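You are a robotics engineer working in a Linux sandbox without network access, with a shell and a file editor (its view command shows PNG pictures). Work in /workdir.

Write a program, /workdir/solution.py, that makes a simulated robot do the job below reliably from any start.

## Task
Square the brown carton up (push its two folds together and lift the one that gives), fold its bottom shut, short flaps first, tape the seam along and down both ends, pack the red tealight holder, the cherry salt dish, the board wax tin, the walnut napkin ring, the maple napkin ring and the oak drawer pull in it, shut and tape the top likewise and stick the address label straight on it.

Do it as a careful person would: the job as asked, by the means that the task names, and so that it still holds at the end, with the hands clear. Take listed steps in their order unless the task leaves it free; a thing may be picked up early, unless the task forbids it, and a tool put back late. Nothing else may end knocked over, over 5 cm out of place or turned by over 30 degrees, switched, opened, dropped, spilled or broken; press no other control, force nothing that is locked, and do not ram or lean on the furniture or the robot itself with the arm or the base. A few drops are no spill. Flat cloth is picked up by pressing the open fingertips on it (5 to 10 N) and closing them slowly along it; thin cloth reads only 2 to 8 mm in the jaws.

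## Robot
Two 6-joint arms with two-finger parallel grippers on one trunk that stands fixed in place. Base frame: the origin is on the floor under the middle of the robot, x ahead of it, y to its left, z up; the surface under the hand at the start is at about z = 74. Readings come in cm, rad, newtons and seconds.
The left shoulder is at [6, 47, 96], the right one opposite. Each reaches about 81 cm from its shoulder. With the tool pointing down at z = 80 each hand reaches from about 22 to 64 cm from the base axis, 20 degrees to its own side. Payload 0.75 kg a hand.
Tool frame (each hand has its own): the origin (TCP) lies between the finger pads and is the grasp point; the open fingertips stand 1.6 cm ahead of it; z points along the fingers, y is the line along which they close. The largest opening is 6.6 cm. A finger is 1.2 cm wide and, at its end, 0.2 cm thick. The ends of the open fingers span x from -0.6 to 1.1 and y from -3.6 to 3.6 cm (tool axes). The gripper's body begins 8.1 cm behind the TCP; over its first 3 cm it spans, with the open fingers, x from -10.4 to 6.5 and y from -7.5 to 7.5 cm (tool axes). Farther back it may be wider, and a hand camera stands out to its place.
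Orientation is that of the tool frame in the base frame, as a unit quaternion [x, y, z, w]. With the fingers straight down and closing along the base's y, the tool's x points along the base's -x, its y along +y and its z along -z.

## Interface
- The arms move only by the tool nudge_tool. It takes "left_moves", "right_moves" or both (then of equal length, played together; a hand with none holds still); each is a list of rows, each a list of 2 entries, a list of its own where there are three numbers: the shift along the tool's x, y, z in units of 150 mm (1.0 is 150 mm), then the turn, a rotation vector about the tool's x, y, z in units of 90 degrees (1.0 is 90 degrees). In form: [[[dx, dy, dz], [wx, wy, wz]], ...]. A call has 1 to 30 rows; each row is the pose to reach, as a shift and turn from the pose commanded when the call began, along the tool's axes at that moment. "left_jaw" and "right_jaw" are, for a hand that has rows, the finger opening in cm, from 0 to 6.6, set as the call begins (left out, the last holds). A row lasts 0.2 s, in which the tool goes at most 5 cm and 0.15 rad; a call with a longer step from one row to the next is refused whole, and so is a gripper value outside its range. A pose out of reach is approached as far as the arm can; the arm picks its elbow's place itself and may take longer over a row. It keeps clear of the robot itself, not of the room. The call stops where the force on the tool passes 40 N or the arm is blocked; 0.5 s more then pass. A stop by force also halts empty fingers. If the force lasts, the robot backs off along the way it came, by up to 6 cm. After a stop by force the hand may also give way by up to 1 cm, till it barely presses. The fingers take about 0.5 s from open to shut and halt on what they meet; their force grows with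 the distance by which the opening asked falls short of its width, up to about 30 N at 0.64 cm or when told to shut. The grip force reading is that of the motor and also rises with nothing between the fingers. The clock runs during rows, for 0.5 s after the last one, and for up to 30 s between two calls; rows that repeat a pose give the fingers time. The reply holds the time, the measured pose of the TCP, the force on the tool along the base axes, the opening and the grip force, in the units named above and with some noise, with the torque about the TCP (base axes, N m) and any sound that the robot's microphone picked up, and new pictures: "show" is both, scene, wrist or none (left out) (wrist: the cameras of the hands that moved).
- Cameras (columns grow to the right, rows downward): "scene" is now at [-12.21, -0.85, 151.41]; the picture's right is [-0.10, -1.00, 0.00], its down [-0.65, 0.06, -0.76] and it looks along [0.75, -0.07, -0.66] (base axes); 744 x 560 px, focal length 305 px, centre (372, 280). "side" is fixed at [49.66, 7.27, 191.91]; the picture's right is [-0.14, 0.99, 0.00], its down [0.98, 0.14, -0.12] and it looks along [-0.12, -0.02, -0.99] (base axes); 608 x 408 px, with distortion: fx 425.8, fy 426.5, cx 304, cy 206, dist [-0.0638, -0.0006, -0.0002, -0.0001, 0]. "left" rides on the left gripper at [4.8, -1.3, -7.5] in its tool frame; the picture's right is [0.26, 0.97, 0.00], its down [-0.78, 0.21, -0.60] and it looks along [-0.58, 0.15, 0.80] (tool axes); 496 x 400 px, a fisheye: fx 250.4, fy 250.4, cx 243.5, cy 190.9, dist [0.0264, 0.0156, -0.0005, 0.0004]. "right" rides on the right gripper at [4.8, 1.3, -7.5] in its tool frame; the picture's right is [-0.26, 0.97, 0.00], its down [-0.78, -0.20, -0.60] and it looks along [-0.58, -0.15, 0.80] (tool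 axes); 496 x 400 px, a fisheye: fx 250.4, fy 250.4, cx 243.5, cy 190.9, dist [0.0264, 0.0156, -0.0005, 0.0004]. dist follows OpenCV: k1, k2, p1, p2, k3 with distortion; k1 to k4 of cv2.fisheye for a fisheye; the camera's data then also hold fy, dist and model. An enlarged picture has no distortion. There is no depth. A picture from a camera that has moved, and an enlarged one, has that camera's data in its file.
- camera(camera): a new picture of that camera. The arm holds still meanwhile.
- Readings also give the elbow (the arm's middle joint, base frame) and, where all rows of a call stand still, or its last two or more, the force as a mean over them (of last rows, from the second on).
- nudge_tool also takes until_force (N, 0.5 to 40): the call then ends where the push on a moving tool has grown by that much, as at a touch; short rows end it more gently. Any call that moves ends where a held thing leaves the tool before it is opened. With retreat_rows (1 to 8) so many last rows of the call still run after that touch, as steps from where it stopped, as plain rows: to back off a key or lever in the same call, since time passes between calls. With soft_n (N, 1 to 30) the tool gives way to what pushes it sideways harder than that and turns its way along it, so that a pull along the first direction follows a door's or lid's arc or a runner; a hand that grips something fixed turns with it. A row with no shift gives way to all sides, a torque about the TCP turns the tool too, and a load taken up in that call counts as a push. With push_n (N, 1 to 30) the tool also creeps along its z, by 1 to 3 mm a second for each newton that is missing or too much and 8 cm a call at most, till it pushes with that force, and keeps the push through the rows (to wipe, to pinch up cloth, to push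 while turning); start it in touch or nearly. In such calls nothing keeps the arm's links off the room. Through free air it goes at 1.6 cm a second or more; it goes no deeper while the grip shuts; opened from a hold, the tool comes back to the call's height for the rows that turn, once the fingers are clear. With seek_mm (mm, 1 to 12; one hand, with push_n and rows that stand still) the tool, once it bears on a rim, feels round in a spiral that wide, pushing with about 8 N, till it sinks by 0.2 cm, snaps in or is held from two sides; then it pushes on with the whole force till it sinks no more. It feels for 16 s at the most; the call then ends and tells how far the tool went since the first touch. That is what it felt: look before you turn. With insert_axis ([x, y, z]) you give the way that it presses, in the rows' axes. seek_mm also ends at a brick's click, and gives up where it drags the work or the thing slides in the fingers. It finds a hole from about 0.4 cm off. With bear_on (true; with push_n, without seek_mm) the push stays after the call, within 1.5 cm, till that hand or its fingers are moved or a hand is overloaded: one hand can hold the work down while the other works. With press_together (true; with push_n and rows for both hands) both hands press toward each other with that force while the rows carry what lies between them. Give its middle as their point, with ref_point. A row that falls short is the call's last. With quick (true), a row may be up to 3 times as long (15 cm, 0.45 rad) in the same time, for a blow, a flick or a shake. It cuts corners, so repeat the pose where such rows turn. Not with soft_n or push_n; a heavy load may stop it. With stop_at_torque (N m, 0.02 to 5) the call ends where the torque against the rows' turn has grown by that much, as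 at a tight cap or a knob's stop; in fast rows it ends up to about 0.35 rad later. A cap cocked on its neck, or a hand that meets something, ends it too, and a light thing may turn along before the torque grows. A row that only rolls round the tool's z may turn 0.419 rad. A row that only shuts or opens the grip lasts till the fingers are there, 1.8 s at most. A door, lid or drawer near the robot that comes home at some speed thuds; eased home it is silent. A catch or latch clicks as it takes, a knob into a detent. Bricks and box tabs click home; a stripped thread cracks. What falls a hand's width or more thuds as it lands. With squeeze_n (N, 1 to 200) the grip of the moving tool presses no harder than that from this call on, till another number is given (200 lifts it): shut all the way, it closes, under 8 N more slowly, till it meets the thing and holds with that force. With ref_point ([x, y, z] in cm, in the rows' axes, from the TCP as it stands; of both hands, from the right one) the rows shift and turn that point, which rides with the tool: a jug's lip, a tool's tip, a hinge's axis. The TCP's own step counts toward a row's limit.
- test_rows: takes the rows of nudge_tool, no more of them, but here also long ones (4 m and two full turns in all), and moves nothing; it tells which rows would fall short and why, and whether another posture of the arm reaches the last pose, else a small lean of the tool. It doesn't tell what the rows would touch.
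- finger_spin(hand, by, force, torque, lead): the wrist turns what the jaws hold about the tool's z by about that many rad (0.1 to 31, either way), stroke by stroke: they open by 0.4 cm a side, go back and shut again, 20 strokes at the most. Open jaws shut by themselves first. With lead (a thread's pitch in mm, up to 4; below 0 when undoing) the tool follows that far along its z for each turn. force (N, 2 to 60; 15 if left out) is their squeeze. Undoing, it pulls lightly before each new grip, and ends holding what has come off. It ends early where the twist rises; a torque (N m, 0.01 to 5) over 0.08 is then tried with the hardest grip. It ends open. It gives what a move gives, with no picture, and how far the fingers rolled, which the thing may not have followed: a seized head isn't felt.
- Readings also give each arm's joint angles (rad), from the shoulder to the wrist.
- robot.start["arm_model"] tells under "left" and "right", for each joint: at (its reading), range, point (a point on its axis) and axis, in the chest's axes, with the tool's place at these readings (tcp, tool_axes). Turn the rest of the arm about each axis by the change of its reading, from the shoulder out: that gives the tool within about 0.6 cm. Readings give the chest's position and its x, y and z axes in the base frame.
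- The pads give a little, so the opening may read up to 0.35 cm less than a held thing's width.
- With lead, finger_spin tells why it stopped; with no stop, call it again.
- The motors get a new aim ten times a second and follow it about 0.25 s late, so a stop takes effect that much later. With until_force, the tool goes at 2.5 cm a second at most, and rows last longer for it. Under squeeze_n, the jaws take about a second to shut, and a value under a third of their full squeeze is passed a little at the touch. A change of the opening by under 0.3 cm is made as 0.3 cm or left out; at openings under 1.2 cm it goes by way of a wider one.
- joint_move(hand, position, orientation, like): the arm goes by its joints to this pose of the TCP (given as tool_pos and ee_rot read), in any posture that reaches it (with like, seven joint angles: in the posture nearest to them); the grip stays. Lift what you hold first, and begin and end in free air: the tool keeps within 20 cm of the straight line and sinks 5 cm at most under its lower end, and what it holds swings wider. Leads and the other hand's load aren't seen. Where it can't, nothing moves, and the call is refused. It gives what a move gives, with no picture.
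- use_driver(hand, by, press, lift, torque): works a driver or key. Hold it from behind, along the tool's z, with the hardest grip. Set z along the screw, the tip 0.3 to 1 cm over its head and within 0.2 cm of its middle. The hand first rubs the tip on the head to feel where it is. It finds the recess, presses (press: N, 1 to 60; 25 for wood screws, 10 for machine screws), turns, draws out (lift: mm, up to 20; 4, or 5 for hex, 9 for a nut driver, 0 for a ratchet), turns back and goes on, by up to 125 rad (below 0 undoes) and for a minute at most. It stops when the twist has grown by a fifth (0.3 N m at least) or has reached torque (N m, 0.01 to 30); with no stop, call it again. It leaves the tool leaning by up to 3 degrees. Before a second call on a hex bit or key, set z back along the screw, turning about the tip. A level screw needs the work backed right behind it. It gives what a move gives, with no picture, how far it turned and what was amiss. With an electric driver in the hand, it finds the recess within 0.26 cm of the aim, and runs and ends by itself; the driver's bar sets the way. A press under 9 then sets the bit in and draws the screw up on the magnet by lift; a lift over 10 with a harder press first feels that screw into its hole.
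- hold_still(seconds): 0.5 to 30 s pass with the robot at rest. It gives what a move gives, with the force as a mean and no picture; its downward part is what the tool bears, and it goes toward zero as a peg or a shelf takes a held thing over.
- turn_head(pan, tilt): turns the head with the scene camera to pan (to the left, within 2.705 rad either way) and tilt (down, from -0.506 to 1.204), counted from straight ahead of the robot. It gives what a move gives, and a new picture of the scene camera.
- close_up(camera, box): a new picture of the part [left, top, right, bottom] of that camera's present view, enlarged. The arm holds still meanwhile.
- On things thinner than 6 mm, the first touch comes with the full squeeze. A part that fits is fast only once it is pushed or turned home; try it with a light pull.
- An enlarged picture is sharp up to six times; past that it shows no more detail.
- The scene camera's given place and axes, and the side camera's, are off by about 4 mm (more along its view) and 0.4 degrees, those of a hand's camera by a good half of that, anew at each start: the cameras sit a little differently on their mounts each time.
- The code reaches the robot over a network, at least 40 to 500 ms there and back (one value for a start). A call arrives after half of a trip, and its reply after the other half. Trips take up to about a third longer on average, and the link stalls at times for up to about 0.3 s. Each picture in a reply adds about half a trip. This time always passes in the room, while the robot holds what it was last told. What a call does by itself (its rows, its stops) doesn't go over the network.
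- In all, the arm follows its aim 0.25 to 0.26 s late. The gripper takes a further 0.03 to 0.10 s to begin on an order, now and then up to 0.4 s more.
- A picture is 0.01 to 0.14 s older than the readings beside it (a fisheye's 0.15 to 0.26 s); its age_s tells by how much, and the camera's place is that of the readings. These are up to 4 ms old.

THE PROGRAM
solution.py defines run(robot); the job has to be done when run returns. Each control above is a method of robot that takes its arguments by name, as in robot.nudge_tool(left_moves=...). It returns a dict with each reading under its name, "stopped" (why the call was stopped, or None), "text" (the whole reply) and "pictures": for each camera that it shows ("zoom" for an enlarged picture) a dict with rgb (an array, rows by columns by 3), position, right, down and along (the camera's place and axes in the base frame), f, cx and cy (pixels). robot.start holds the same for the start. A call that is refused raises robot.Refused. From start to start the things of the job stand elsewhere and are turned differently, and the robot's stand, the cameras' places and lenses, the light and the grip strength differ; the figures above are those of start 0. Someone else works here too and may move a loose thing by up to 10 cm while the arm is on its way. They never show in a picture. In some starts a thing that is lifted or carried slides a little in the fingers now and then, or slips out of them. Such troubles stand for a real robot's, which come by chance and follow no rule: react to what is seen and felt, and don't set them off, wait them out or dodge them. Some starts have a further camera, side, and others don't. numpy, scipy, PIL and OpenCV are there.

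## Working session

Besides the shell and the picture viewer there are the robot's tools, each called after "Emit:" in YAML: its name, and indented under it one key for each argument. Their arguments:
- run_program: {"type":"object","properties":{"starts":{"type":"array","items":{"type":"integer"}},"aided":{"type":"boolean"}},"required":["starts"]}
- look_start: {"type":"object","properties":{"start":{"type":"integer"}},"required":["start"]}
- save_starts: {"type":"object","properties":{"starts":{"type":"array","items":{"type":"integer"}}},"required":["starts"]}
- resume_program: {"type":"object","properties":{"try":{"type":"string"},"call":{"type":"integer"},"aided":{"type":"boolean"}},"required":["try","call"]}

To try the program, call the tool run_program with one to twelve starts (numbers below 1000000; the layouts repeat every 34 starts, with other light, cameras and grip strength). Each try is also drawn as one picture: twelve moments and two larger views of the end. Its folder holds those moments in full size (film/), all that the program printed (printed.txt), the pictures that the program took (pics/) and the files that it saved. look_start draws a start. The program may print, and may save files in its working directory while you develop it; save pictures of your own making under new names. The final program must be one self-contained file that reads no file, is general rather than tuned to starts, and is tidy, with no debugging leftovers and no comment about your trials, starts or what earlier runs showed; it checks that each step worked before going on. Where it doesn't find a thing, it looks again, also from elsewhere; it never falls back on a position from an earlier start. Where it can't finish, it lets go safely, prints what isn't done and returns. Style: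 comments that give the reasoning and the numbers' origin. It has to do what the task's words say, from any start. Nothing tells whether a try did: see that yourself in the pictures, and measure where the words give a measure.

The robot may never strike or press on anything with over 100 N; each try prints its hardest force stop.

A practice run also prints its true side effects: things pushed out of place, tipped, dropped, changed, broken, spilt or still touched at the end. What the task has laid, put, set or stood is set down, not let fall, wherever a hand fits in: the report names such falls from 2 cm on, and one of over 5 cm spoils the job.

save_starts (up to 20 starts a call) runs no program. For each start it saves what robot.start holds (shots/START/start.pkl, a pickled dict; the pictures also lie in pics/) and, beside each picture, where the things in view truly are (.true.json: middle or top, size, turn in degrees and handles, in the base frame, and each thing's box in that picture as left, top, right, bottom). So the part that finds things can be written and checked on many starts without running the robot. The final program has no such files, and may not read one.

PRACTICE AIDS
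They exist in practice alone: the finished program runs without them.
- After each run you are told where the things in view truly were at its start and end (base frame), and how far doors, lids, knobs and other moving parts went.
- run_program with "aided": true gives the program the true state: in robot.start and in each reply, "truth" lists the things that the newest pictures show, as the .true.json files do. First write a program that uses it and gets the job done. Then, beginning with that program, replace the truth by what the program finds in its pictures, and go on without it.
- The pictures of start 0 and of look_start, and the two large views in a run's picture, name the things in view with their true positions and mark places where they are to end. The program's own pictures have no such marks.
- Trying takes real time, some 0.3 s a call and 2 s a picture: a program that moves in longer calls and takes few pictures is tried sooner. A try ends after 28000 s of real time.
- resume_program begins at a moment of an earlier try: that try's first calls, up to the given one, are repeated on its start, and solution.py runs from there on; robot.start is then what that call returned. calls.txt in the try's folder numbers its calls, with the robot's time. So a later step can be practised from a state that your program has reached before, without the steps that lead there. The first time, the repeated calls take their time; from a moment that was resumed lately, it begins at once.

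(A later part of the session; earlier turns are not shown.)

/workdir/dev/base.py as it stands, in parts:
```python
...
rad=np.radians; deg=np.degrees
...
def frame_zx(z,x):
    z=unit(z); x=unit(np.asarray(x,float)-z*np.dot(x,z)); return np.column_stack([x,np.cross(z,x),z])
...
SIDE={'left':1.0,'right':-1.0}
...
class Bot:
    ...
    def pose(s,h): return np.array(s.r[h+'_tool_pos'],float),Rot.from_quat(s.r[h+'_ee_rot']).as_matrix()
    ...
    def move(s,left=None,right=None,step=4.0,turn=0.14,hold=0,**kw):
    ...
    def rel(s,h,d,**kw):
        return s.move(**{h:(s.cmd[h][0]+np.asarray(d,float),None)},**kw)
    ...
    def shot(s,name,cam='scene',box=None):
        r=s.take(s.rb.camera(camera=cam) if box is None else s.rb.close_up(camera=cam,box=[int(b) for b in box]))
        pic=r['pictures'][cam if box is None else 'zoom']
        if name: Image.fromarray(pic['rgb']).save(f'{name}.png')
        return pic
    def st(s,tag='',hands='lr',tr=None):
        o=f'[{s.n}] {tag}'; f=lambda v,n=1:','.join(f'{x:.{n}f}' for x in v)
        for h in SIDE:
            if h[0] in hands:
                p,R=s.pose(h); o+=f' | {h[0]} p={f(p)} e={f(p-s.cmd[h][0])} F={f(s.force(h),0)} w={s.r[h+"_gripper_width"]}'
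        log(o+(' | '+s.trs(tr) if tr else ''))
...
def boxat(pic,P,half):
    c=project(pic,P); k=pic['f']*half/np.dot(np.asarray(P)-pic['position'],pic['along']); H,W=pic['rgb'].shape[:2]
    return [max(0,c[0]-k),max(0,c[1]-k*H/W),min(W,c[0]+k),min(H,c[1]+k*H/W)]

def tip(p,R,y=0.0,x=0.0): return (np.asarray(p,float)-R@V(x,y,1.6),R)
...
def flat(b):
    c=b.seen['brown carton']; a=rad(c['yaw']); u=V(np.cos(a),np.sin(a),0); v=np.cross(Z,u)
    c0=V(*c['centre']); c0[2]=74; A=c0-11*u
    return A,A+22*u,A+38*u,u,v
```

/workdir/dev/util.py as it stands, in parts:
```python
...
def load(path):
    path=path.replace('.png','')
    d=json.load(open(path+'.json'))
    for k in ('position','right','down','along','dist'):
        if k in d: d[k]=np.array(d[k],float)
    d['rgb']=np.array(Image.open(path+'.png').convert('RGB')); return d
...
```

Emit:
run_program:
  starts: [27]
  aided: true

```text
start 27: the program ran to its end; ended at 52 s after 43 calls; force stops 0; side effects: none; picture: runs/012_start27/film.png
truly, at the start (base frame, cm): brown carton middle [37.0, 18.4, 74.2], turned -89.0 degrees; red tealight holder middle [51.9, 47.2, 76.9], turned -100.0 degrees; brown carton inside top [32.6, 18.3, 82.3], turned -89.0 degrees; cherry salt dish middle [33.2, 41.6, 76.7], turned -100.0 degrees; board wax tin middle [50.4, 38.6, 76.3], turned -100.0 degrees; walnut napkin ring middle [34.8, 50.3, 76.7], turned -100.0 degrees; maple napkin ring middle [41.8, 40.1, 76.7], turned -100.0 degrees; oak drawer pull middle [43.4, 48.7, 76.9], turned -100.0 degrees; address label middle [49.7, -41.0, 81.5], turned -90.0 degrees; brown carton back bottom flap middle [28.3, 2.2, 75.1], turned to 0.0 degrees (shut 90.0, open 0.0); brown carton back wall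 middle [37.4, 2.4, 75.1], turned to 178.0 degrees (shut 90.0, open 0.0); brown carton back top flap middle [46.5, 2.6, 75.1], turned to 0.0 degrees (shut 90.0, open 0.0); brown carton front bottom flap middle [27.9, 18.2, 74.2], turned to 0.0 degrees (shut 90.0, open 0.0); brown carton left bottom flap middle [28.2, 21.2, 74.8], turned to 0.0 degrees (shut 90.0, open 0.0); brown carton left wall middle [37.0, 21.4, 74.8], turned to 2.0 degrees (shut 90.0, open 0.0); brown carton front top flap middle [46.2, 18.6, 74.2], turned to 0.0 degrees (shut 90.0, open 0.0)
truly, at the end (base frame, cm): brown carton middle [37.3, 10.9, 74.2], turned -90.0 degrees; red tealight holder middle [51.9, 47.2, 76.9], turned -100.0 degrees; brown carton inside top [32.8, 10.9, 82.3], turned -90.0 degrees; cherry salt dish middle [33.2, 41.6, 76.7], turned -100.0 degrees; board wax tin middle [50.4, 38.6, 76.3], turned -100.0 degrees; walnut napkin ring middle [34.8, 50.3, 76.7], turned -100.0 degrees; maple napkin ring middle [41.8, 40.1, 76.7], turned -100.0 degrees; oak drawer pull middle [43.4, 48.7, 76.9], turned -100.0 degrees; address label middle [49.7, -41.0, 81.5], turned -90.0 degrees; brown carton right wall middle [37.3, -8.1, 74.5], turned to 2.0 degrees (shut 90.0, open 0.0); brown carton back wall middle [37.3, -5.1, 75.1], turned to 178.0 degrees (shut 90.0, open 0.0); brown carton left wall middle [37.2, 13.9, 74.8], turned to 2.0 degrees (shut 90.0, open 0.0); brown carton right top flap middle [46.1, -8.1, 74.5], turned to -0.0 degrees (shut 90.0, open 0.0); brown carton right bottom flap middle [28.6, -8.1, 74.5], turned to -0.0 degrees (shut 90.0, open 0.0); red tape gun middle [43.0, -27.0, 76.9], turned 0.0 degrees; brown carton left top flap middle [46.0, 14.0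, 74.8], turned to 0.0 degrees (shut 90.0, open 0.0)
truly, parts that move: brown carton back bottom flap turns from 90 (shut) to 0 (open) degrees: 0 at the start, 0 to 0 on the way, 0 at the end; brown carton back wall turns from 90 (shut) to 0 (open) degrees: 178 at the start, 178 to 178 on the way, 178 at the end; brown carton back top flap turns from 90 (shut) to 0 (open) degrees: 0 at the start, 0 to 0 on the way, 0 at the end; brown carton front bottom flap turns from 90 (shut) to 0 (open) degrees: 0 at the start, 0 to 0 on the way, 0 at the end; brown carton left bottom flap turns from 90 (shut) to 0 (open) degrees: 0 at the start, 0 to 0 on the way, 0 at the end; brown carton left wall turns from 90 (shut) to 0 (open) degrees: 2 at the start, 2 to 2 on the way, 2 at the end; brown carton front top flap turns from 90 (shut) to 0 (open) degrees: 0 at the start, 0 to 0 on the way, 0 at the end; brown carton left top flap turns from 90 (shut) to 0 (open) degrees: 0 at the start, 0 to 0 on the way, 0 at the end
```

```bash
cd /workdir; dev/L 700; python3 dev/util.py 5 300 'h*.png' 's.png'
```

```text
runs/012_start27
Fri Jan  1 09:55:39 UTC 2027
[2]  | l p=37.2,32.2,77.8 e=0.5,0.1,0.4 F=2,0,0 w=0.0 | r p=37.6,-11.1,78.1 e=0.1,0.3,0.7 F=0,1,2 w=0.0
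  stopped: row 1 (left hand): TOUCH
[3] down | l p=37.0,32.2,75.6 e=0.0,0.0,0.0 F=1,-1,4 w=0.0
  stopped: row 1 (right hand): TOUCH
[4] down | r p=37.6,-11.1,75.6 e=0.0,0.0,0.0 F=-1,-1,4 w=0.0
[9] 0.0 0.45 | l p=36.5,30.2,75.6 e=-0.3,0.2,0.0 F=-2,2,2 w=0.0 | r p=37.4,-9.3,76.9 e=-0.1,-0.2,0.1 F=-3,-2,1 w=0.0 | C [37.0, 18.4, 74.2] yaw -89 tilt 0 lw=2
[12]   sq | l p=36.6,27.7,75.9 e=-0.2,0.3,0.1 F=-3,1,2 w=0.0 | r p=37.5,-6.7,78.0 e=0.0,-0.1,0.1 F=-3,-2,1 w=0.0 | C [37.1, 16.5, 74.2] yaw -89 tilt 0 lw=2
[13]   up | l p=36.7,27.6,76.0 e=-0.2,0.3,0.1 F=-2,2,2 w=0.0 | r p=37.2,-7.0,78.7 e=-0.2,-0.4,-1.2 F=1,0,-3 w=0.0 | C [37.1, 16.5, 74.2] yaw -89 tilt 0 lw=2
[19] 0.0 0.3 | l p=36.6,28.3,75.7 e=-0.3,0.2,0.1 F=-2,2,2 w=0.0 | r p=37.5,-11.2,76.6 e=-0.1,-0.1,0.0 F=-2,-2,1 w=0.0 | C [37.1, 16.5, 74.2] yaw -89 tilt 0 lw=2
[22]   sq | l p=36.8,25.8,76.0 e=-0.1,0.4,0.1 F=-2,1,2 w=0.0 | r p=37.5,-8.6,77.8 e=-0.0,-0.1,0.2 F=-3,-2,2 w=0.0 | C [37.1, 14.7, 74.2] yaw -89 tilt 0 lw=2
[23]   up | l p=36.8,25.8,76.0 e=-0.1,0.3,0.1 F=-2,2,2 w=0.0 | r p=37.2,-8.8,78.4 e=-0.3,-0.4,-1.1 F=-0,-0,-3 w=0.0 | C [37.1, 14.6, 74.2] yaw -89 tilt 0 lw=2
[27] 0.0 0.6 | l p=36.6,26.4,75.6 e=-0.3,0.3,0.0 F=-2,2,1 w=0.0 | r p=37.4,-13.0,76.7 e=-0.2,-0.1,-0.0 F=-2,-2,1 w=0.0 | C [37.2, 14.6, 74.2] yaw -89 tilt 0 lw=2
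[30]   sq | l p=36.8,23.9,75.9 e=-0.2,0.3,0.0 F=-4,2,2 w=0.0 | r p=37.5,-10.4,77.9 e=-0.1,-0.1,0.2 F=-3,-2,1 w=0.0 | C [37.2, 12.6, 74.2] yaw -90 tilt 0 lw=2
[31]   up | l p=36.8,23.8,75.9 e=-0.1,0.3,0.1 F=-2,2,3 w=0.0 | r p=37.1,-10.7,78.7 e=-0.4,-0.4,-1.0 F=-1,1,-3 w=0.0 | C [37.2, 12.6, 74.2] yaw -90 tilt 0 lw=2
[37] 0.1 0.45 | l p=37.0,24.4,75.7 e=-0.2,0.2,0.1 F=-2,2,2 w=0.0 | r p=36.9,-15.0,76.5 e=-0.3,-0.1,-0.1 F=-3,-2,1 w=0.0 | C [37.2, 12.6, 74.2] yaw -90 tilt 0 lw=2
[40]   sq | l p=37.0,21.9,76.1 e=-0.2,0.4,0.1 F=-2,2,2 w=0.0 | r p=37.1,-12.5,77.6 e=-0.1,-0.1,0.1 F=-3,-1,1 w=0.0 | C [37.2, 11.0, 74.2] yaw -90 tilt 0 lw=2
[41]   up | l p=37.1,21.8,76.1 e=-0.1,0.3,0.1 F=-4,2,4 w=0.0 | r p=36.9,-12.6,78.7 e=-0.3,-0.2,-0.9 F=0,1,-3 w=0.0 | C [37.2, 10.9, 74.2] yaw -90 tilt 0 lw=2
9
```

View /tmp/m.png

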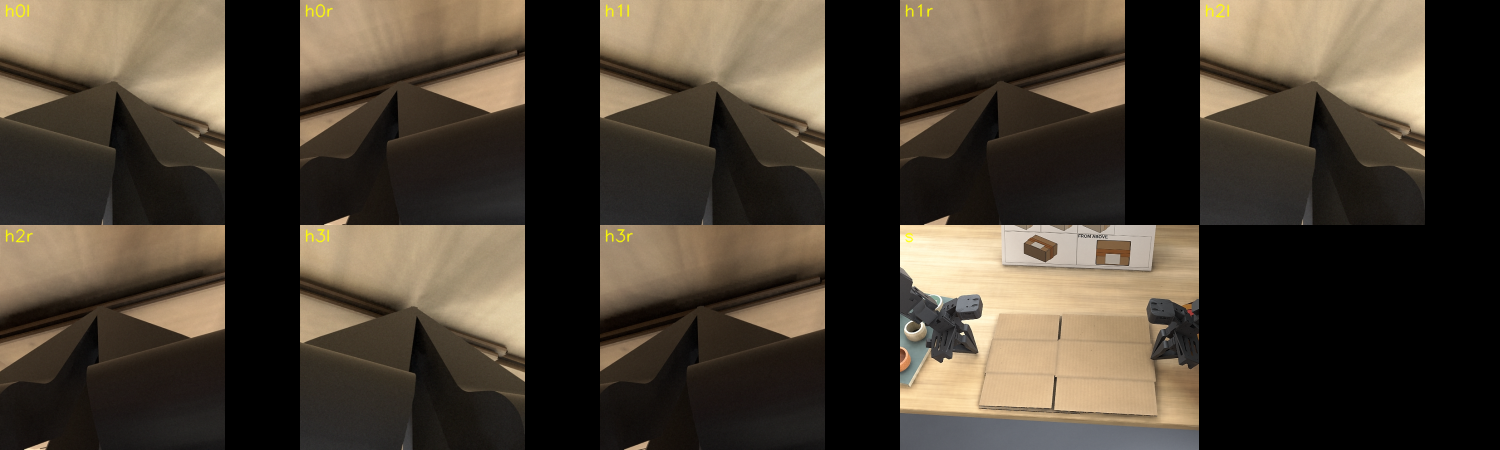

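```bash
cd /workdir && ls dev runs && cat dev/base.py
```

```text
dev:
L
base.py
e1.py
e2.py
e3.py
mk.sh
util.py

runs:
003_start0
004_start0
005_start0
006_start0
007_start0
008_start1
009_start1
010_start0
011_start0
012_start27
import numpy as np, json, time, pickle
import cv2
from scipy.spatial.transform import Rotation as Rot
from PIL import Image
np.set_printoptions(precision=2, suppress=True, linewidth=200)
rad=np.radians; deg=np.degrees
X,Y,Z=np.eye(3)
def unit(v):
    v=np.asarray(v,float); return v/np.linalg.norm(v)
def rot(axis,ang): return Rot.from_rotvec(unit(axis)*ang).as_matrix()
def rotvec(R): return Rot.from_matrix(R).as_rotvec()
def frame(z,y):
    z=unit(z); y=unit(np.asarray(y,float)-z*np.dot(y,z)); return np.column_stack([np.cross(y,z),y,z])
def frame_zx(z,x):
    z=unit(z); x=unit(np.asarray(x,float)-z*np.dot(x,z)); return np.column_stack([x,np.cross(z,x),z])
def V(*a): return np.array(a,float)
DOWN=frame(-Z,Y)
SIDE={'left':1.0,'right':-1.0}
LO=V(-3.054,-1.815,0.035,-3.054,-1.8326,-3.054); HI=V(3.054,1.2217,3.107,3.054,2.199,3.054)
UP,FORE,HAND,BEND=30.59,30.0,20.0,0.1974
def fk(hand,q):
    s=SIDE[hand]
    R1=rot(Z,-s*q[0]); sh=V(6,47*s,96)
    el=sh+R1@rot(Y,q[1]+BEND)@Z*UP
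    R3=R1@rot(Y,q[1]+q[2]); wr=el+R3@Z*FORE
    R=R3@rot(Z,-s*q[3])@rot(Y,q[4])@rot(Z,-s*q[5])
    return wr+R@Z*HAND,R,el,wr
def ik(hand,p,R):
    s=SIDE[hand]; w=p-R[:,2]*HAND-V(6,47*s,96)
    d=np.linalg.norm(w); c=(d*d-UP*UP-FORE*FORE)/(2*UP*FORE)
    if abs(c)>1: return []
    e=np.arccos(c); a=np.arctan2(np.hypot(w[0],w[1]),w[2])-np.arctan2(FORE*np.sin(e),UP+FORE*np.cos(e))
    q1=-s*np.arctan2(w[1],w[0]); q2=a-BEND; q3=e+BEND
    M=(rot(Z,-s*q1)@rot(Y,q2+q3)).T@R
    out=[]
    for sg in (1,-1):
        q5=sg*np.arccos(np.clip(M[2,2],-1,1))
        q4=np.arctan2(sg*M[1,2],sg*M[0,2]); q6=np.arctan2(sg*M[2,1],-sg*M[2,0])
        q=V(q1,q2,q3,-s*q4,q5,-s*q6)
        if np.all(q>=LO) and np.all(q<=HI): out.append(q)
    return out
def q6(q7): return np.delete(np.asarray(q7,float),2)
def q7(q): return [float(v) for v in np.insert(q,2,0.0)]

def log(*a):
    with open('log.txt','a') as f: print(*a,file=f)
class Bot:
    def __init__(s,robot):
        s.rb=robot; s.r=robot.start; s.cmd={}; s.n=0; s.truth={}; s.seen={}
        for h in SIDE: s.cmd[h]=s.pose(h)
        s.take(s.r,False)
    def take(s,r,count=True):
        if count: s.n+=1
        if 'left_tool_pos' in r: s.r=r
        if r.get('truth'): s.truth={t['name']:t for t in r['truth']}; s.seen.update(s.truth)
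        return r
    def pose(s,h): return np.array(s.r[h+'_tool_pos'],float),Rot.from_quat(s.r[h+'_ee_rot']).as_matrix()
    def force(s,h): return np.array(s.r[h+'_force'],float)
    def q(s,h): return q6(s.r[h+'_joint angles'])
    def jmove(s,h,p,R,like=None):
        kw={} if like is None else {'like':q7(like)}
        r=s.take(s.rb.joint_move(hand=h,position=[float(v) for v in p],orientation=[float(v) for v in Rot.from_matrix(R).as_quat()],**kw))
        s.cmd[h]=(np.array(p,float),R) if not r['stopped'] else s.pose(h)
        if r['stopped']: log('  jmove stopped',r['stopped'])
        return r
    def move(s,left=None,right=None,step=4.0,turn=0.14,hold=0,**kw):
        ways={h:([w] if isinstance(w,tuple) else list(w)) for h,w in (('left',left),('right',right)) if w is not None}
        n=max(len(w) for w in ways.values())
        rows={h:[] for h in ways}; last={h:s.cmd[h] for h in ways}
        for i in range(n):
            tg={h:w[min(i,len(w)-1)] for h,w in ways.items()}
            tg={h:(np.asarray(t[0],float),last[h][1] if t[1] is None else t[1]) for h,t in tg.items()}
            k=1
            for h in ways:
                k=max(k,int(np.ceil(np.linalg.norm(tg[h][0]-last[h][0])/step-1e-6)),int(np.ceil(np.linalg.norm(rotvec(last[h][1].T@tg[h][1]))/turn-1e-6)))
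            for h in ways:
                p0,R0=last[h]; p1,R1=tg[h]; w=rotvec(R0.T@R1)
                rows[h]+=[(p0+(p1-p0)*j/k,R0@Rot.from_rotvec(w*j/k).as_matrix()) for j in range(1,k+1)]
                last[h]=tg[h]
        for h in ways: rows[h]+=[rows[h][-1]]*hold
        N=len(next(iter(rows.values())))
        for a in range(0,N,30):
            args=dict(kw)
            for h in ways:
                p0,R0=s.cmd[h]
                args[h+'_moves']=[[(R0.T@(p-p0)/15).tolist(),(rotvec(R0.T@R)/(np.pi/2)).tolist()] for p,R in rows[h][a:a+30]]
            r=s.take(s.rb.nudge_tool(**args))
            for h in ways: s.cmd[h]=s.pose(h) if r['stopped'] else rows[h][a:a+30][-1]
            if r['stopped']:
                log('  stopped:',r['stopped'].replace('stopped in ','').replace('the force on the tool ','').replace('changed by as much as was asked','TOUCH').split(';')[0][:150]); break
        return r
    def rel(s,h,d,**kw):
        return s.move(**{h:(s.cmd[h][0]+np.asarray(d,float),None)},**kw)
    def jaw(s,h,w,n=3,**kw):
        return s.move(**{h:s.cmd[h],h+'_jaw':w},hold=n-1,**kw)
    def shot(s,name,cam='scene',box=None):
        r=s.take(s.rb.camera(camera=cam) if box is None else s.rb.close_up(camera=cam,box=[int(b) for b in box]))
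        pic=r['pictures'][cam if box is None else 'zoom']
        if name: Image.fromarray(pic['rgb']).save(f'{name}.png')
        return pic
    def st(s,tag='',hands='lr',tr=None):
        o=f'[{s.n}] {tag}'; f=lambda v,n=1:','.join(f'{x:.{n}f}' for x in v)
        for h in SIDE:
            if h[0] in hands:
                p,R=s.pose(h); o+=f' | {h[0]} p={f(p)} e={f(p-s.cmd[h][0])} F={f(s.force(h),0)} w={s.r[h+"_gripper_width"]}'
        log(o+(' | '+s.trs(tr) if tr else ''))
    def tr(s): log('    T:',s.trs('all'))
    def trs(s,keys):
        o=[]
        for n,t in s.truth.items():
            if n=='brown carton': o.insert(0,f'C {t["centre"]} yaw {t["yaw"]:.0f} tilt {t["tilt"]}')
            elif 'now' in t: o.append(''.join(w[0] for w in n[13:].replace(" flap","").replace("bottom","B").replace("top","T").split())+f'={t["now"]:.0f}')
        return ' '.join(sorted(x for x in o if keys=='all' or x[0]=='C' or x[:2] in keys.split()))
def project(pic,P):
    d=np.asarray(P,float)-pic['position']
    x,y,z=d@pic['right'],d@pic['down'],d@pic['along']
    m=pic.get('model')
    if m=='fisheye':
        r=np.hypot(x,y)+1e-12; t=np.arctan2(r,z); k=pic['dist']; t2=t*t
        td=t*(1+t2*(k[0]+t2*(k[1]+t2*(k[2]+t2*k[3])))); u,v=x*td/r,y*td/r
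    else:
        u,v=x/z,y/z
        if m=='radial':
            k1,k2,p1,p2,k3=pic['dist']; r2=u*u+v*v; g=1+r2*(k1+r2*(k2+r2*k3))
            u,v=u*g+2*p1*u*v+p2*(r2+2*u*u),v*g+p1*(r2+2*v*v)+2*p2*u*v
    return np.stack([pic['cx']+pic['f']*u,pic['cy']+pic.get('fy',pic['f'])*v],-1)
def ray(pic,uv):
    uv=np.asarray(uv,float); u=(uv[...,0]-pic['cx'])/pic['f']; v=(uv[...,1]-pic['cy'])/pic.get('fy',pic['f'])
    m=pic.get('model'); w=np.ones_like(u)
    if m=='fisheye':
        td=np.hypot(u,v)+1e-12; t=td.copy(); k=pic['dist']
        for _ in range(8):
            t2=t*t; t=td/(1+t2*(k[0]+t2*(k[1]+t2*(k[2]+t2*k[3]))))
        u,v,w=u*np.sin(t)/td,v*np.sin(t)/td,np.cos(t)
    elif m=='radial':
        k1,k2=pic['dist'][:2]; a,b=u,v
        for _ in range(8):
            r2=a*a+b*b; g=1+r2*(k1+r2*k2); a,b=u/g,v/g
        u,v=a,b
    d=u[...,None]*pic['right']+v[...,None]*pic['down']+w[...,None]*pic['along']
    return d/np.linalg.norm(d,axis=-1,keepdims=True)
def at_height(pic,uv,z):
    d=ray(pic,uv); return pic['position']+d*((z-pic['position'][2])/d[...,2])[...,None]
def boxat(pic,P,half):
    c=project(pic,P); k=pic['f']*half/np.dot(np.asarray(P)-pic['position'],pic['along']); H,W=pic['rgb'].shape[:2]
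    return [max(0,c[0]-k),max(0,c[1]-k*H/W),min(W,c[0]+k),min(H,c[1]+k*H/W)]

def tip(p,R,y=0.0,x=0.0): return (np.asarray(p,float)-R@V(x,y,1.6),R)
CAM_AT={'left':V(4.8,-1.3,-7.5),'right':V(4.8,1.3,-7.5)}
def settle(b,h,p,R=None,n=3,tol=0.08,axes=V(1,1,1)):
    for i in range(n):
        e=(p-b.pose(h)[0])*axes
        if np.abs(e).max()<tol: break
        b.move(**{h:(b.cmd[h][0]+e,R)},hold=1)
def flat(b):
    c=b.seen['brown carton']; a=rad(c['yaw']); u=V(np.cos(a),np.sin(a),0); v=np.cross(Z,u)
    c0=V(*c['centre']); c0[2]=74; A=c0-11*u
    return A,A+22*u,A+38*u,u,v
```

```bash
cd /workdir && cat dev/util.py && cat dev/mk.sh && cat dev/e2.py && cat dev/L
```

```text
import sys,glob,json,os
sys.path.insert(0,'/workdir/dev')
from base import *
def load(path):
    path=path.replace('.png','')
    d=json.load(open(path+'.json'))
    for k in ('position','right','down','along','dist'):
        if k in d: d[k]=np.array(d[k],float)
    d['rgb']=np.array(Image.open(path+'.png').convert('RGB')); return d
def montage(files,out='/tmp/m.png',cols=3,w=520):
    ims=[]
    for f in files:
        im=cv2.imread(f) if isinstance(f,str) else np.ascontiguousarray(f[...,::-1])
        h=int(w*0.753); k=min(w/im.shape[1],h/im.shape[0]); im=cv2.resize(im,None,fx=k,fy=k,interpolation=cv2.INTER_AREA if k<1 else cv2.INTER_CUBIC)
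        c=np.zeros((h,w,3),np.uint8); c[:im.shape[0],:im.shape[1]]=im[:h,:w]
        if isinstance(f,str): cv2.putText(c,os.path.basename(f)[:-4],(4,16),0,0.55,(0,255,255),1,cv2.LINE_AA)
        ims.append(c)
    while len(ims)%cols: ims.append(ims[0]*0)
    cv2.imwrite(out,np.vstack([np.hstack(ims[i:i+cols]) for i in range(0,len(ims),cols)]))
def lastrun(): return sorted(glob.glob('/workdir/runs/*'),key=lambda p:int(os.path.basename(p).split('_')[0]))[-1]
if __name__=='__main__':
    a=sys.argv[1:]; cols=int(a[0]); w=int(a[1]); fs=[]
    for p in a[2:]: fs+=sorted(glob.glob(p if p.startswith('/') or p.startswith('runs') else lastrun()+'/'+p))
    montage(fs,cols=cols,w=w); print(len(fs))
def rect(pic,o,a,b,ra,rb,s=36,grid=2,gamma=0.6):
    A,B=np.meshgrid(np.arange(ra[0],ra[1],1/s),np.arange(rb[0],rb[1],1/s))
    uv=project(pic,o+A[...,None]*a+B[...,None]*b).astype(np.float32)
    im=cv2.remap(pic['rgb'],uv[...,0],uv[...,1],cv2.INTER_CUBIC)
    im=np.clip(255*(im/255.)**gamma,0,255).astype(np.uint8)
    if grid:
        for v in range(ra[0],ra[1],grid):
            x=int((v-ra[0])*s); cv2.line(im,(x,0),(x,9999),(0,0,255),1); cv2.putText(im,str(v),(x+2,12),0,0.45,(200,0,0),1)
        for v in range(rb[0],rb[1],grid):
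            y=int((v-rb[0])*s); cv2.line(im,(0,y),(9999,y),(0,0,255),1); cv2.putText(im,str(v),(2,y+12),0,0.45,(200,0,0),1)
    return im
#!/bin/bash
cd /workdir/dev; cat base.py "$@" > ../solution.py; date
def run(robot):
    b=Bot(robot)
    A,B,C,u,v=flat(b)
    def RLf(t): return frame_zx(-Z*np.cos(t)+u*np.sin(t),-u)
    def RRf(t): return frame_zx(-Z*np.cos(t)-u*np.sin(t),u)
    RL=RLf(rad(28)); RR=RRf(rad(28))
    b.move(left=tip(A-2*u+12*Z,RL),right=tip(C+2*u+12*Z,RR),left_jaw=0,right_jaw=0)
    b.move(left=tip(A-2*u+2*Z,RL),right=tip(C+2*u+2*Z,RR)); b.st()
    z0={}
    for h in SIDE:
        b.rel(h,-4*Z,until_force=8); b.st('down',h[0]); z0[h]=b.pose(h)[0][2]
        if z0[h]>76.7: return
    sc=b.shot(None); box=boxat(sc,B+8*Z,32)
    for i,(ha,hc) in enumerate([(0.0,0.45),(0.0,0.3),(0.0,0.6),(0.1,0.45)]):
        A,B,C,u,v=flat(b)
        pl=tip(A-1.5*u,RL)[0]; pr=tip(C+1.5*u,RR)[0]; pl[2]=z0['left']+ha; pr[2]=z0['right']+hc
        b.move(left=(pl,None),right=(pr,None))
        settle(b,'left',pl,axes=Z); settle(b,'right',pr,axes=Z)
        b.move(left=(b.cmd['left'][0]+1.7*u,None),right=(b.cmd['right'][0]-1.7*u,None),step=0.5); b.st(f'{ha} {hc}',tr='lw')
        b.shot(f'h{i}r','right',[150,90,340,240]); b.shot(f'h{i}l','left',[150,90,340,240])
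        if np.linalg.norm(flat(b)[0]-A)>1.5: break
        b.move(left=(b.cmd['left'][0]+2.6*u+0.3*Z,None),right=(b.cmd['right'][0]-2.6*u+1*Z,None),step=0.7); b.st('  sq',tr='lw')
        b.rel('right',2*Z,step=0.7); b.st('  up',tr='lw')
        if b.seen['brown carton left wall']['now']>3: break
        b.move(left=(b.cmd['left'][0]-4.3*u-0.3*Z,None),right=(b.cmd['right'][0]+4.3*u-3*Z,None),step=1)
    b.shot('s','scene',box)
#!/bin/bash
cd /workdir; d=$(ls -d runs/* | sort -t/ -k2 -n | tail -1); echo $d; date; cat $d/log.txt | cut -c1-${1:-260}; tail -n 12 $d/printed.txt | cut -c1-300
```

```bash
cd /workdir && ls start0/pics runs/012_start27 runs/012_start27/film shots/27/pics && cat shots/27/pics/*scene*.true.json | python3 -c "
import json,sys
d=json.load(sys.stdin)
print(type(d))
for t in (d if isinstance(d,list) else d.get('things',d)): print(t)
"; dev/L
```

```text
runs/012_start27:
calls.txt
film
film.png
h0l.png
h0r.png
h1l.png
h1r.png
h2l.png
h2r.png
h3l.png
h3r.png
log.txt
pics
printed.txt
s.png
solution.py

runs/012_start27/film:
00_0s.png
01_6s.png
02_9s.png
03_14s.png
04_20s.png
05_25s.png
06_25s.png
07_31s.png
08_37s.png
09_43s.png
10_49s.png
11_52s.png

shots/27/pics:
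000_left.json
000_left.png
000_left.true.json
000_right.json
000_right.png
000_right.true.json
000_scene.json
000_scene.png
000_scene.true.json
000_side.json
000_side.png
000_side.true.json

start0/pics:
000_left.json
000_left.png
000_right.json
000_right.png
000_scene.json
000_scene.png
000_side.json
000_side.png
<class 'dict'>
{'name': 'brown carton', 'centre': [37.0, 18.4, 74.2], 'size': [22.0, 10.1, 0.4], 'yaw': -89.0, 'tilt': 0, 'foot_top_z': [74.0, 74.3]}
{'name': 'red tealight holder', 'centre': [51.9, 47.2, 76.9], 'size': [5.2, 5.2, 3.4], 'yaw': -100.0, 'tilt': 0, 'foot_top_z': [75.2, 78.6], 'box': [236, 257, 260, 277]}
{'name': 'brown carton inside', 'top': [32.6, 18.3, 82.3], 'size': [20.8, 14.8], 'yaw': -89.0}
{'name': 'cherry salt dish', 'centre': [33.2, 41.6, 76.7], 'size': [5.6, 5.6, 3.0], 'yaw': -100.0, 'tilt': 0, 'foot_top_z': [75.2, 78.2], 'box': [235, 303, 257, 323]}
{'name': 'board wax tin', 'centre': [50.4, 38.6, 76.3], 'size': [5.5, 5.5, 2.3], 'yaw': -100.0, 'tilt': 0, 'foot_top_z': [75.2, 77.5], 'box': [264, 264, 281, 280]}
{'name': 'walnut napkin ring', 'centre': [34.8, 50.3, 76.7], 'size': [4.7, 4.7, 3.0], 'yaw': -100.0, 'tilt': 0, 'foot_top_z': [75.2, 78.2], 'box': [211, 299, 230, 316]}
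{'name': 'maple napkin ring', 'centre': [41.8, 40.1, 76.7], 'size': [4.7, 4.7, 3.0], 'yaw': -100.0, 'tilt': 0, 'foot_top_z': [75.2, 78.2], 'box': [252, 283, 269, 300]}
{'name': 'oak drawer pull', 'centre': [43.4, 48.7, 76.9], 'size': [4.2, 4.2, 3.5], 'yaw': -100.0, 'tilt': 0, 'foot_top_z': [75.2, 78.7], 'box': [227, 279, 242, 293]}
{'name': 'address label', 'centre': [49.7, -41.0, 81.5], 'size': [7.0, 10.0, 0.0], 'yaw': -90.0, 'tilt': 0, 'foot_top_z': [81.4, 81.6]}
{'name': 'brown carton back bottom flap', 'centre': [28.3, 2.2, 75.1], 'handles': [[25.1, -1.4, 75.1]], 'moves': 'turns', 'axis': [0.02, -1.0, 0.0], 'pivot': [32.3, 2.3, 75.1], 'now': 0.0, 'shut_open': [90.0, 0.0], 'box': [337, 325, 414, 352]}
{'name': 'brown carton back wall', 'centre': [37.4, 2.4, 75.1], 'moves': 'turns', 'axis': [-1.0, -0.02, 0.0], 'pivot': [37.7, -8.6, 74.9], 'now': 178.0, 'shut_open': [90.0, 0.0], 'box': [339, 297, 414, 328]}
{'name': 'brown carton back top flap', 'centre': [46.5, 2.6, 75.1], 'handles': [[49.8, 2.7, 75.1]], 'moves': 'turns', 'axis': [-0.02, 1.0, 0.0], 'pivot': [42.5, 2.6, 75.1], 'now': 0.0, 'shut_open': [90.0, 0.0], 'box': [344, 278, 411, 299]}
{'name': 'brown carton front bottom flap', 'centre': [27.9, 18.2, 74.2], 'handles': [[24.6, 21.7, 74.2]], 'moves': 'turns', 'axis': [-0.02, 1.0, 0.0], 'pivot': [32.0, 18.3, 74.2], 'now': 0.0, 'shut_open': [90.0, 0.0], 'box': [282, 326, 357, 352]}
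{'name': 'brown carton left bottom flap', 'centre': [28.2, 21.2, 74.8], 'handles': [[25.1, 18.6, 74.9]], 'moves': 'turns', 'axis': [0.02, -1.0, 0.03], 'pivot': [32.3, 21.3, 74.8], 'now': 0.0, 'shut_open': [90.0, 0.0], 'box': [282, 323, 339, 348]}
{'name': 'brown carton left wall', 'centre': [37.0, 21.4, 74.8], 'moves': 'turns', 'axis': [-1.0, -0.02, 0.0], 'pivot': [37.2, 13.4, 74.9], 'now': 2.0, 'shut_open': [90.0, 0.0], 'box': [287, 298, 343, 323]}
{'name': 'brown carton front top flap', 'centre': [46.2, 18.6, 74.2], 'handles': [[49.4, 18.7, 74.2]], 'moves': 'turns', 'axis': [0.02, -1.0, 0.0], 'pivot': [42.1, 18.5, 74.2], 'now': 0.0, 'shut_open': [90.0, 0.0], 'box': [300, 278, 346, 298]}
runs/012_start27
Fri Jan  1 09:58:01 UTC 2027
[2]  | l p=37.2,32.2,77.8 e=0.5,0.1,0.4 F=2,0,0 w=0.0 | r p=37.6,-11.1,78.1 e=0.1,0.3,0.7 F=0,1,2 w=0.0
  stopped: row 1 (left hand): TOUCH
[3] down | l p=37.0,32.2,75.6 e=0.0,0.0,0.0 F=1,-1,4 w=0.0
  stopped: row 1 (right hand): TOUCH
[4] down | r p=37.6,-11.1,75.6 e=0.0,0.0,0.0 F=-1,-1,4 w=0.0
[9] 0.0 0.45 | l p=36.5,30.2,75.6 e=-0.3,0.2,0.0 F=-2,2,2 w=0.0 | r p=37.4,-9.3,76.9 e=-0.1,-0.2,0.1 F=-3,-2,1 w=0.0 | C [37.0, 18.4, 74.2] yaw -89 tilt 0 lw=2
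[12]   sq | l p=36.6,27.7,75.9 e=-0.2,0.3,0.1 F=-3,1,2 w=0.0 | r p=37.5,-6.7,78.0 e=0.0,-0.1,0.1 F=-3,-2,1 w=0.0 | C [37.1, 16.5, 74.2] yaw -89 tilt 0 lw=2
[13]   up | l p=36.7,27.6,76.0 e=-0.2,0.3,0.1 F=-2,2,2 w=0.0 | r p=37.2,-7.0,78.7 e=-0.2,-0.4,-1.2 F=1,0,-3 w=0.0 | C [37.1, 16.5, 74.2] yaw -89 tilt 0 lw=2
[19] 0.0 0.3 | l p=36.6,28.3,75.7 e=-0.3,0.2,0.1 F=-2,2,2 w=0.0 | r p=37.5,-11.2,76.6 e=-0.1,-0.1,0.0 F=-2,-2,1 w=0.0 | C [37.1, 16.5, 74.2] yaw -89 tilt 0 lw=2
[22]   sq | l p=36.8,25.8,76.0 e=-0.1,0.4,0.1 F=-2,1,2 w=0.0 | r p=37.5,-8.6,77.8 e=-0.0,-0.1,0.2 F=-3,-2,2 w=0.0 | C [37.1, 14.7, 74.2] yaw -89 tilt 0 lw=2
[23]   up | l p=36.8,25.8,76.0 e=-0.1,0.3,0.1 F=-2,2,2 w=0.0 | r p=37.2,-8.8,78.4 e=-0.3,-0.4,-1.1 F=-0,-0,-3 w=0.0 | C [37.1, 14.6, 74.2] yaw -89 tilt 0 lw=2
[27] 0.0 0.6 | l p=36.6,26.4,75.6 e=-0.3,0.3,0.0 F=-2,2,1 w=0.0 | r p=37.4,-13.0,76.7 e=-0.2,-0.1,-0.0 F=-2,-2,1 w=0.0 | C [37.2, 14.6, 74.2] yaw -89 tilt 0 lw=2
[30]   sq | l p=36.8,23.9,75.9 e=-0.2,0.3,0.0 F=-4,2,2 w=0.0 | r p=37.5,-10.4,77.9 e=-0.1,-0.1,0.2 F=-3,-2,1 w=0.0 | C [37.2, 12.6, 74.2] yaw -90 tilt 0 lw=2
[31]   up | l p=36.8,23.8,75.9 e=-0.1,0.3,0.1 F=-2,2,3 w=0.0 | r p=37.1,-10.7,78.7 e=-0.4,-0.4,-1.0 F=-1,1,-3 w=0.0 | C [37.2, 12.6, 74.2] yaw -90 tilt 0 lw=2
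[37] 0.1 0.45 | l p=37.0,24.4,75.7 e=-0.2,0.2,0.1 F=-2,2,2 w=0.0 | r p=36.9,-15.0,76.5 e=-0.3,-0.1,-0.1 F=-3,-2,1 w=0.0 | C [37.2, 12.6, 74.2] yaw -90 tilt 0 lw=2
[40]   sq | l p=37.0,21.9,76.1 e=-0.2,0.4,0.1 F=-2,2,2 w=0.0 | r p=37.1,-12.5,77.6 e=-0.1,-0.1,0.1 F=-3,-1,1 w=0.0 | C [37.2, 11.0, 74.2] yaw -90 tilt 0 lw=2
[41]   up | l p=37.1,21.8,76.1 e=-0.1,0.3,0.1 F=-4,2,4 w=0.0 | r p=36.9,-12.6,78.7 e=-0.3,-0.2,-0.9 F=0,1,-3 w=0.0 | C [37.2, 10.9, 74.2] yaw -90 tilt 0 lw=2
```

View /workdir/start0/pics/000_scene.png

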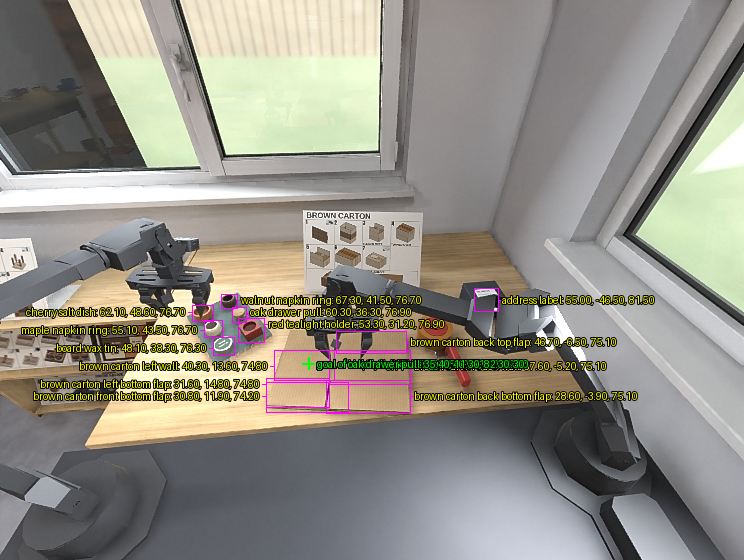

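```bash
cd /workdir/dev && cat > e2.py <<'EOF'
def run(robot):
    b=Bot(robot)
    A,B,C,u,v=flat(b)
    def RLf(t): return frame_zx(-Z*np.cos(t)+u*np.sin(t),-u)
    def RRf(t): return frame_zx(-Z*np.cos(t)-u*np.sin(t),u)
    RL=RLf(rad(28)); RR=RRf(rad(28))
    b.move(left=tip(A-2*u+12*Z,RL),right=tip(C+2*u+12*Z,RR),left_jaw=0,right_jaw=0)
    b.move(left=tip(A-2*u+2*Z,RL),right=tip(C+2*u+2*Z,RR)); b.st()
    z0={}
    for h in SIDE:
        b.rel(h,-4*Z,until_force=8); b.st('down',h[0]); z0[h]=b.pose(h)[0][2]
        if z0[h]>76.7: return
    sc=b.shot(None); box=boxat(sc,B+8*Z,32)
    for i,(ha,hc) in enumerate([(0.0,0.45),(0.0,0.25),(0.0,0.65),(0.1,0.1)]):
        A,B,C,u,v=flat(b)
        pl=tip(A-2*u,RL)[0]; pr=tip(C+2*u,RR)[0]; pl[2]=z0['left']+ha; pr[2]=z0['right']+hc
        b.move(left=(pl,None),right=(pr,None))
        b.move(left=(pl+2.2*u,None),right=(pr-2.2*u,None),step=0.5); b.st(f'{ha} {hc}',tr='lw')
        b.shot(f'h{i}r','right',[150,90,340,240]); b.shot(f'h{i}l','left',[150,90,340,240])
        if np.linalg.norm(flat(b)[0]-A)>1.5: break
        for k in range(3):
            b.move(left=(b.cmd['left'][0]+1.3*u+0.15*Z,None),right=(b.cmd['right'][0]-1.3*u+0.7*Z,None),step=0.7); b.st('  sq',tr='lw')
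            if b.seen['brown carton left wall']['now']>3: break
        b.shot(f'k{i}r','right',[150,90,340,240])
        b.rel('right',2*Z,step=0.7); b.st('  up',tr='lw')
        if b.seen['brown carton left wall']['now']>3: break
        b.move(left=(pl+1*u,None),right=(pr-1*u,None),step=1)
        b.move(left=(pl,None),right=(pr,None),step=1)
    b.shot('s','scene',box)
EOF
./mk.sh e2.py
```

```text
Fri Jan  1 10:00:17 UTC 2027
```

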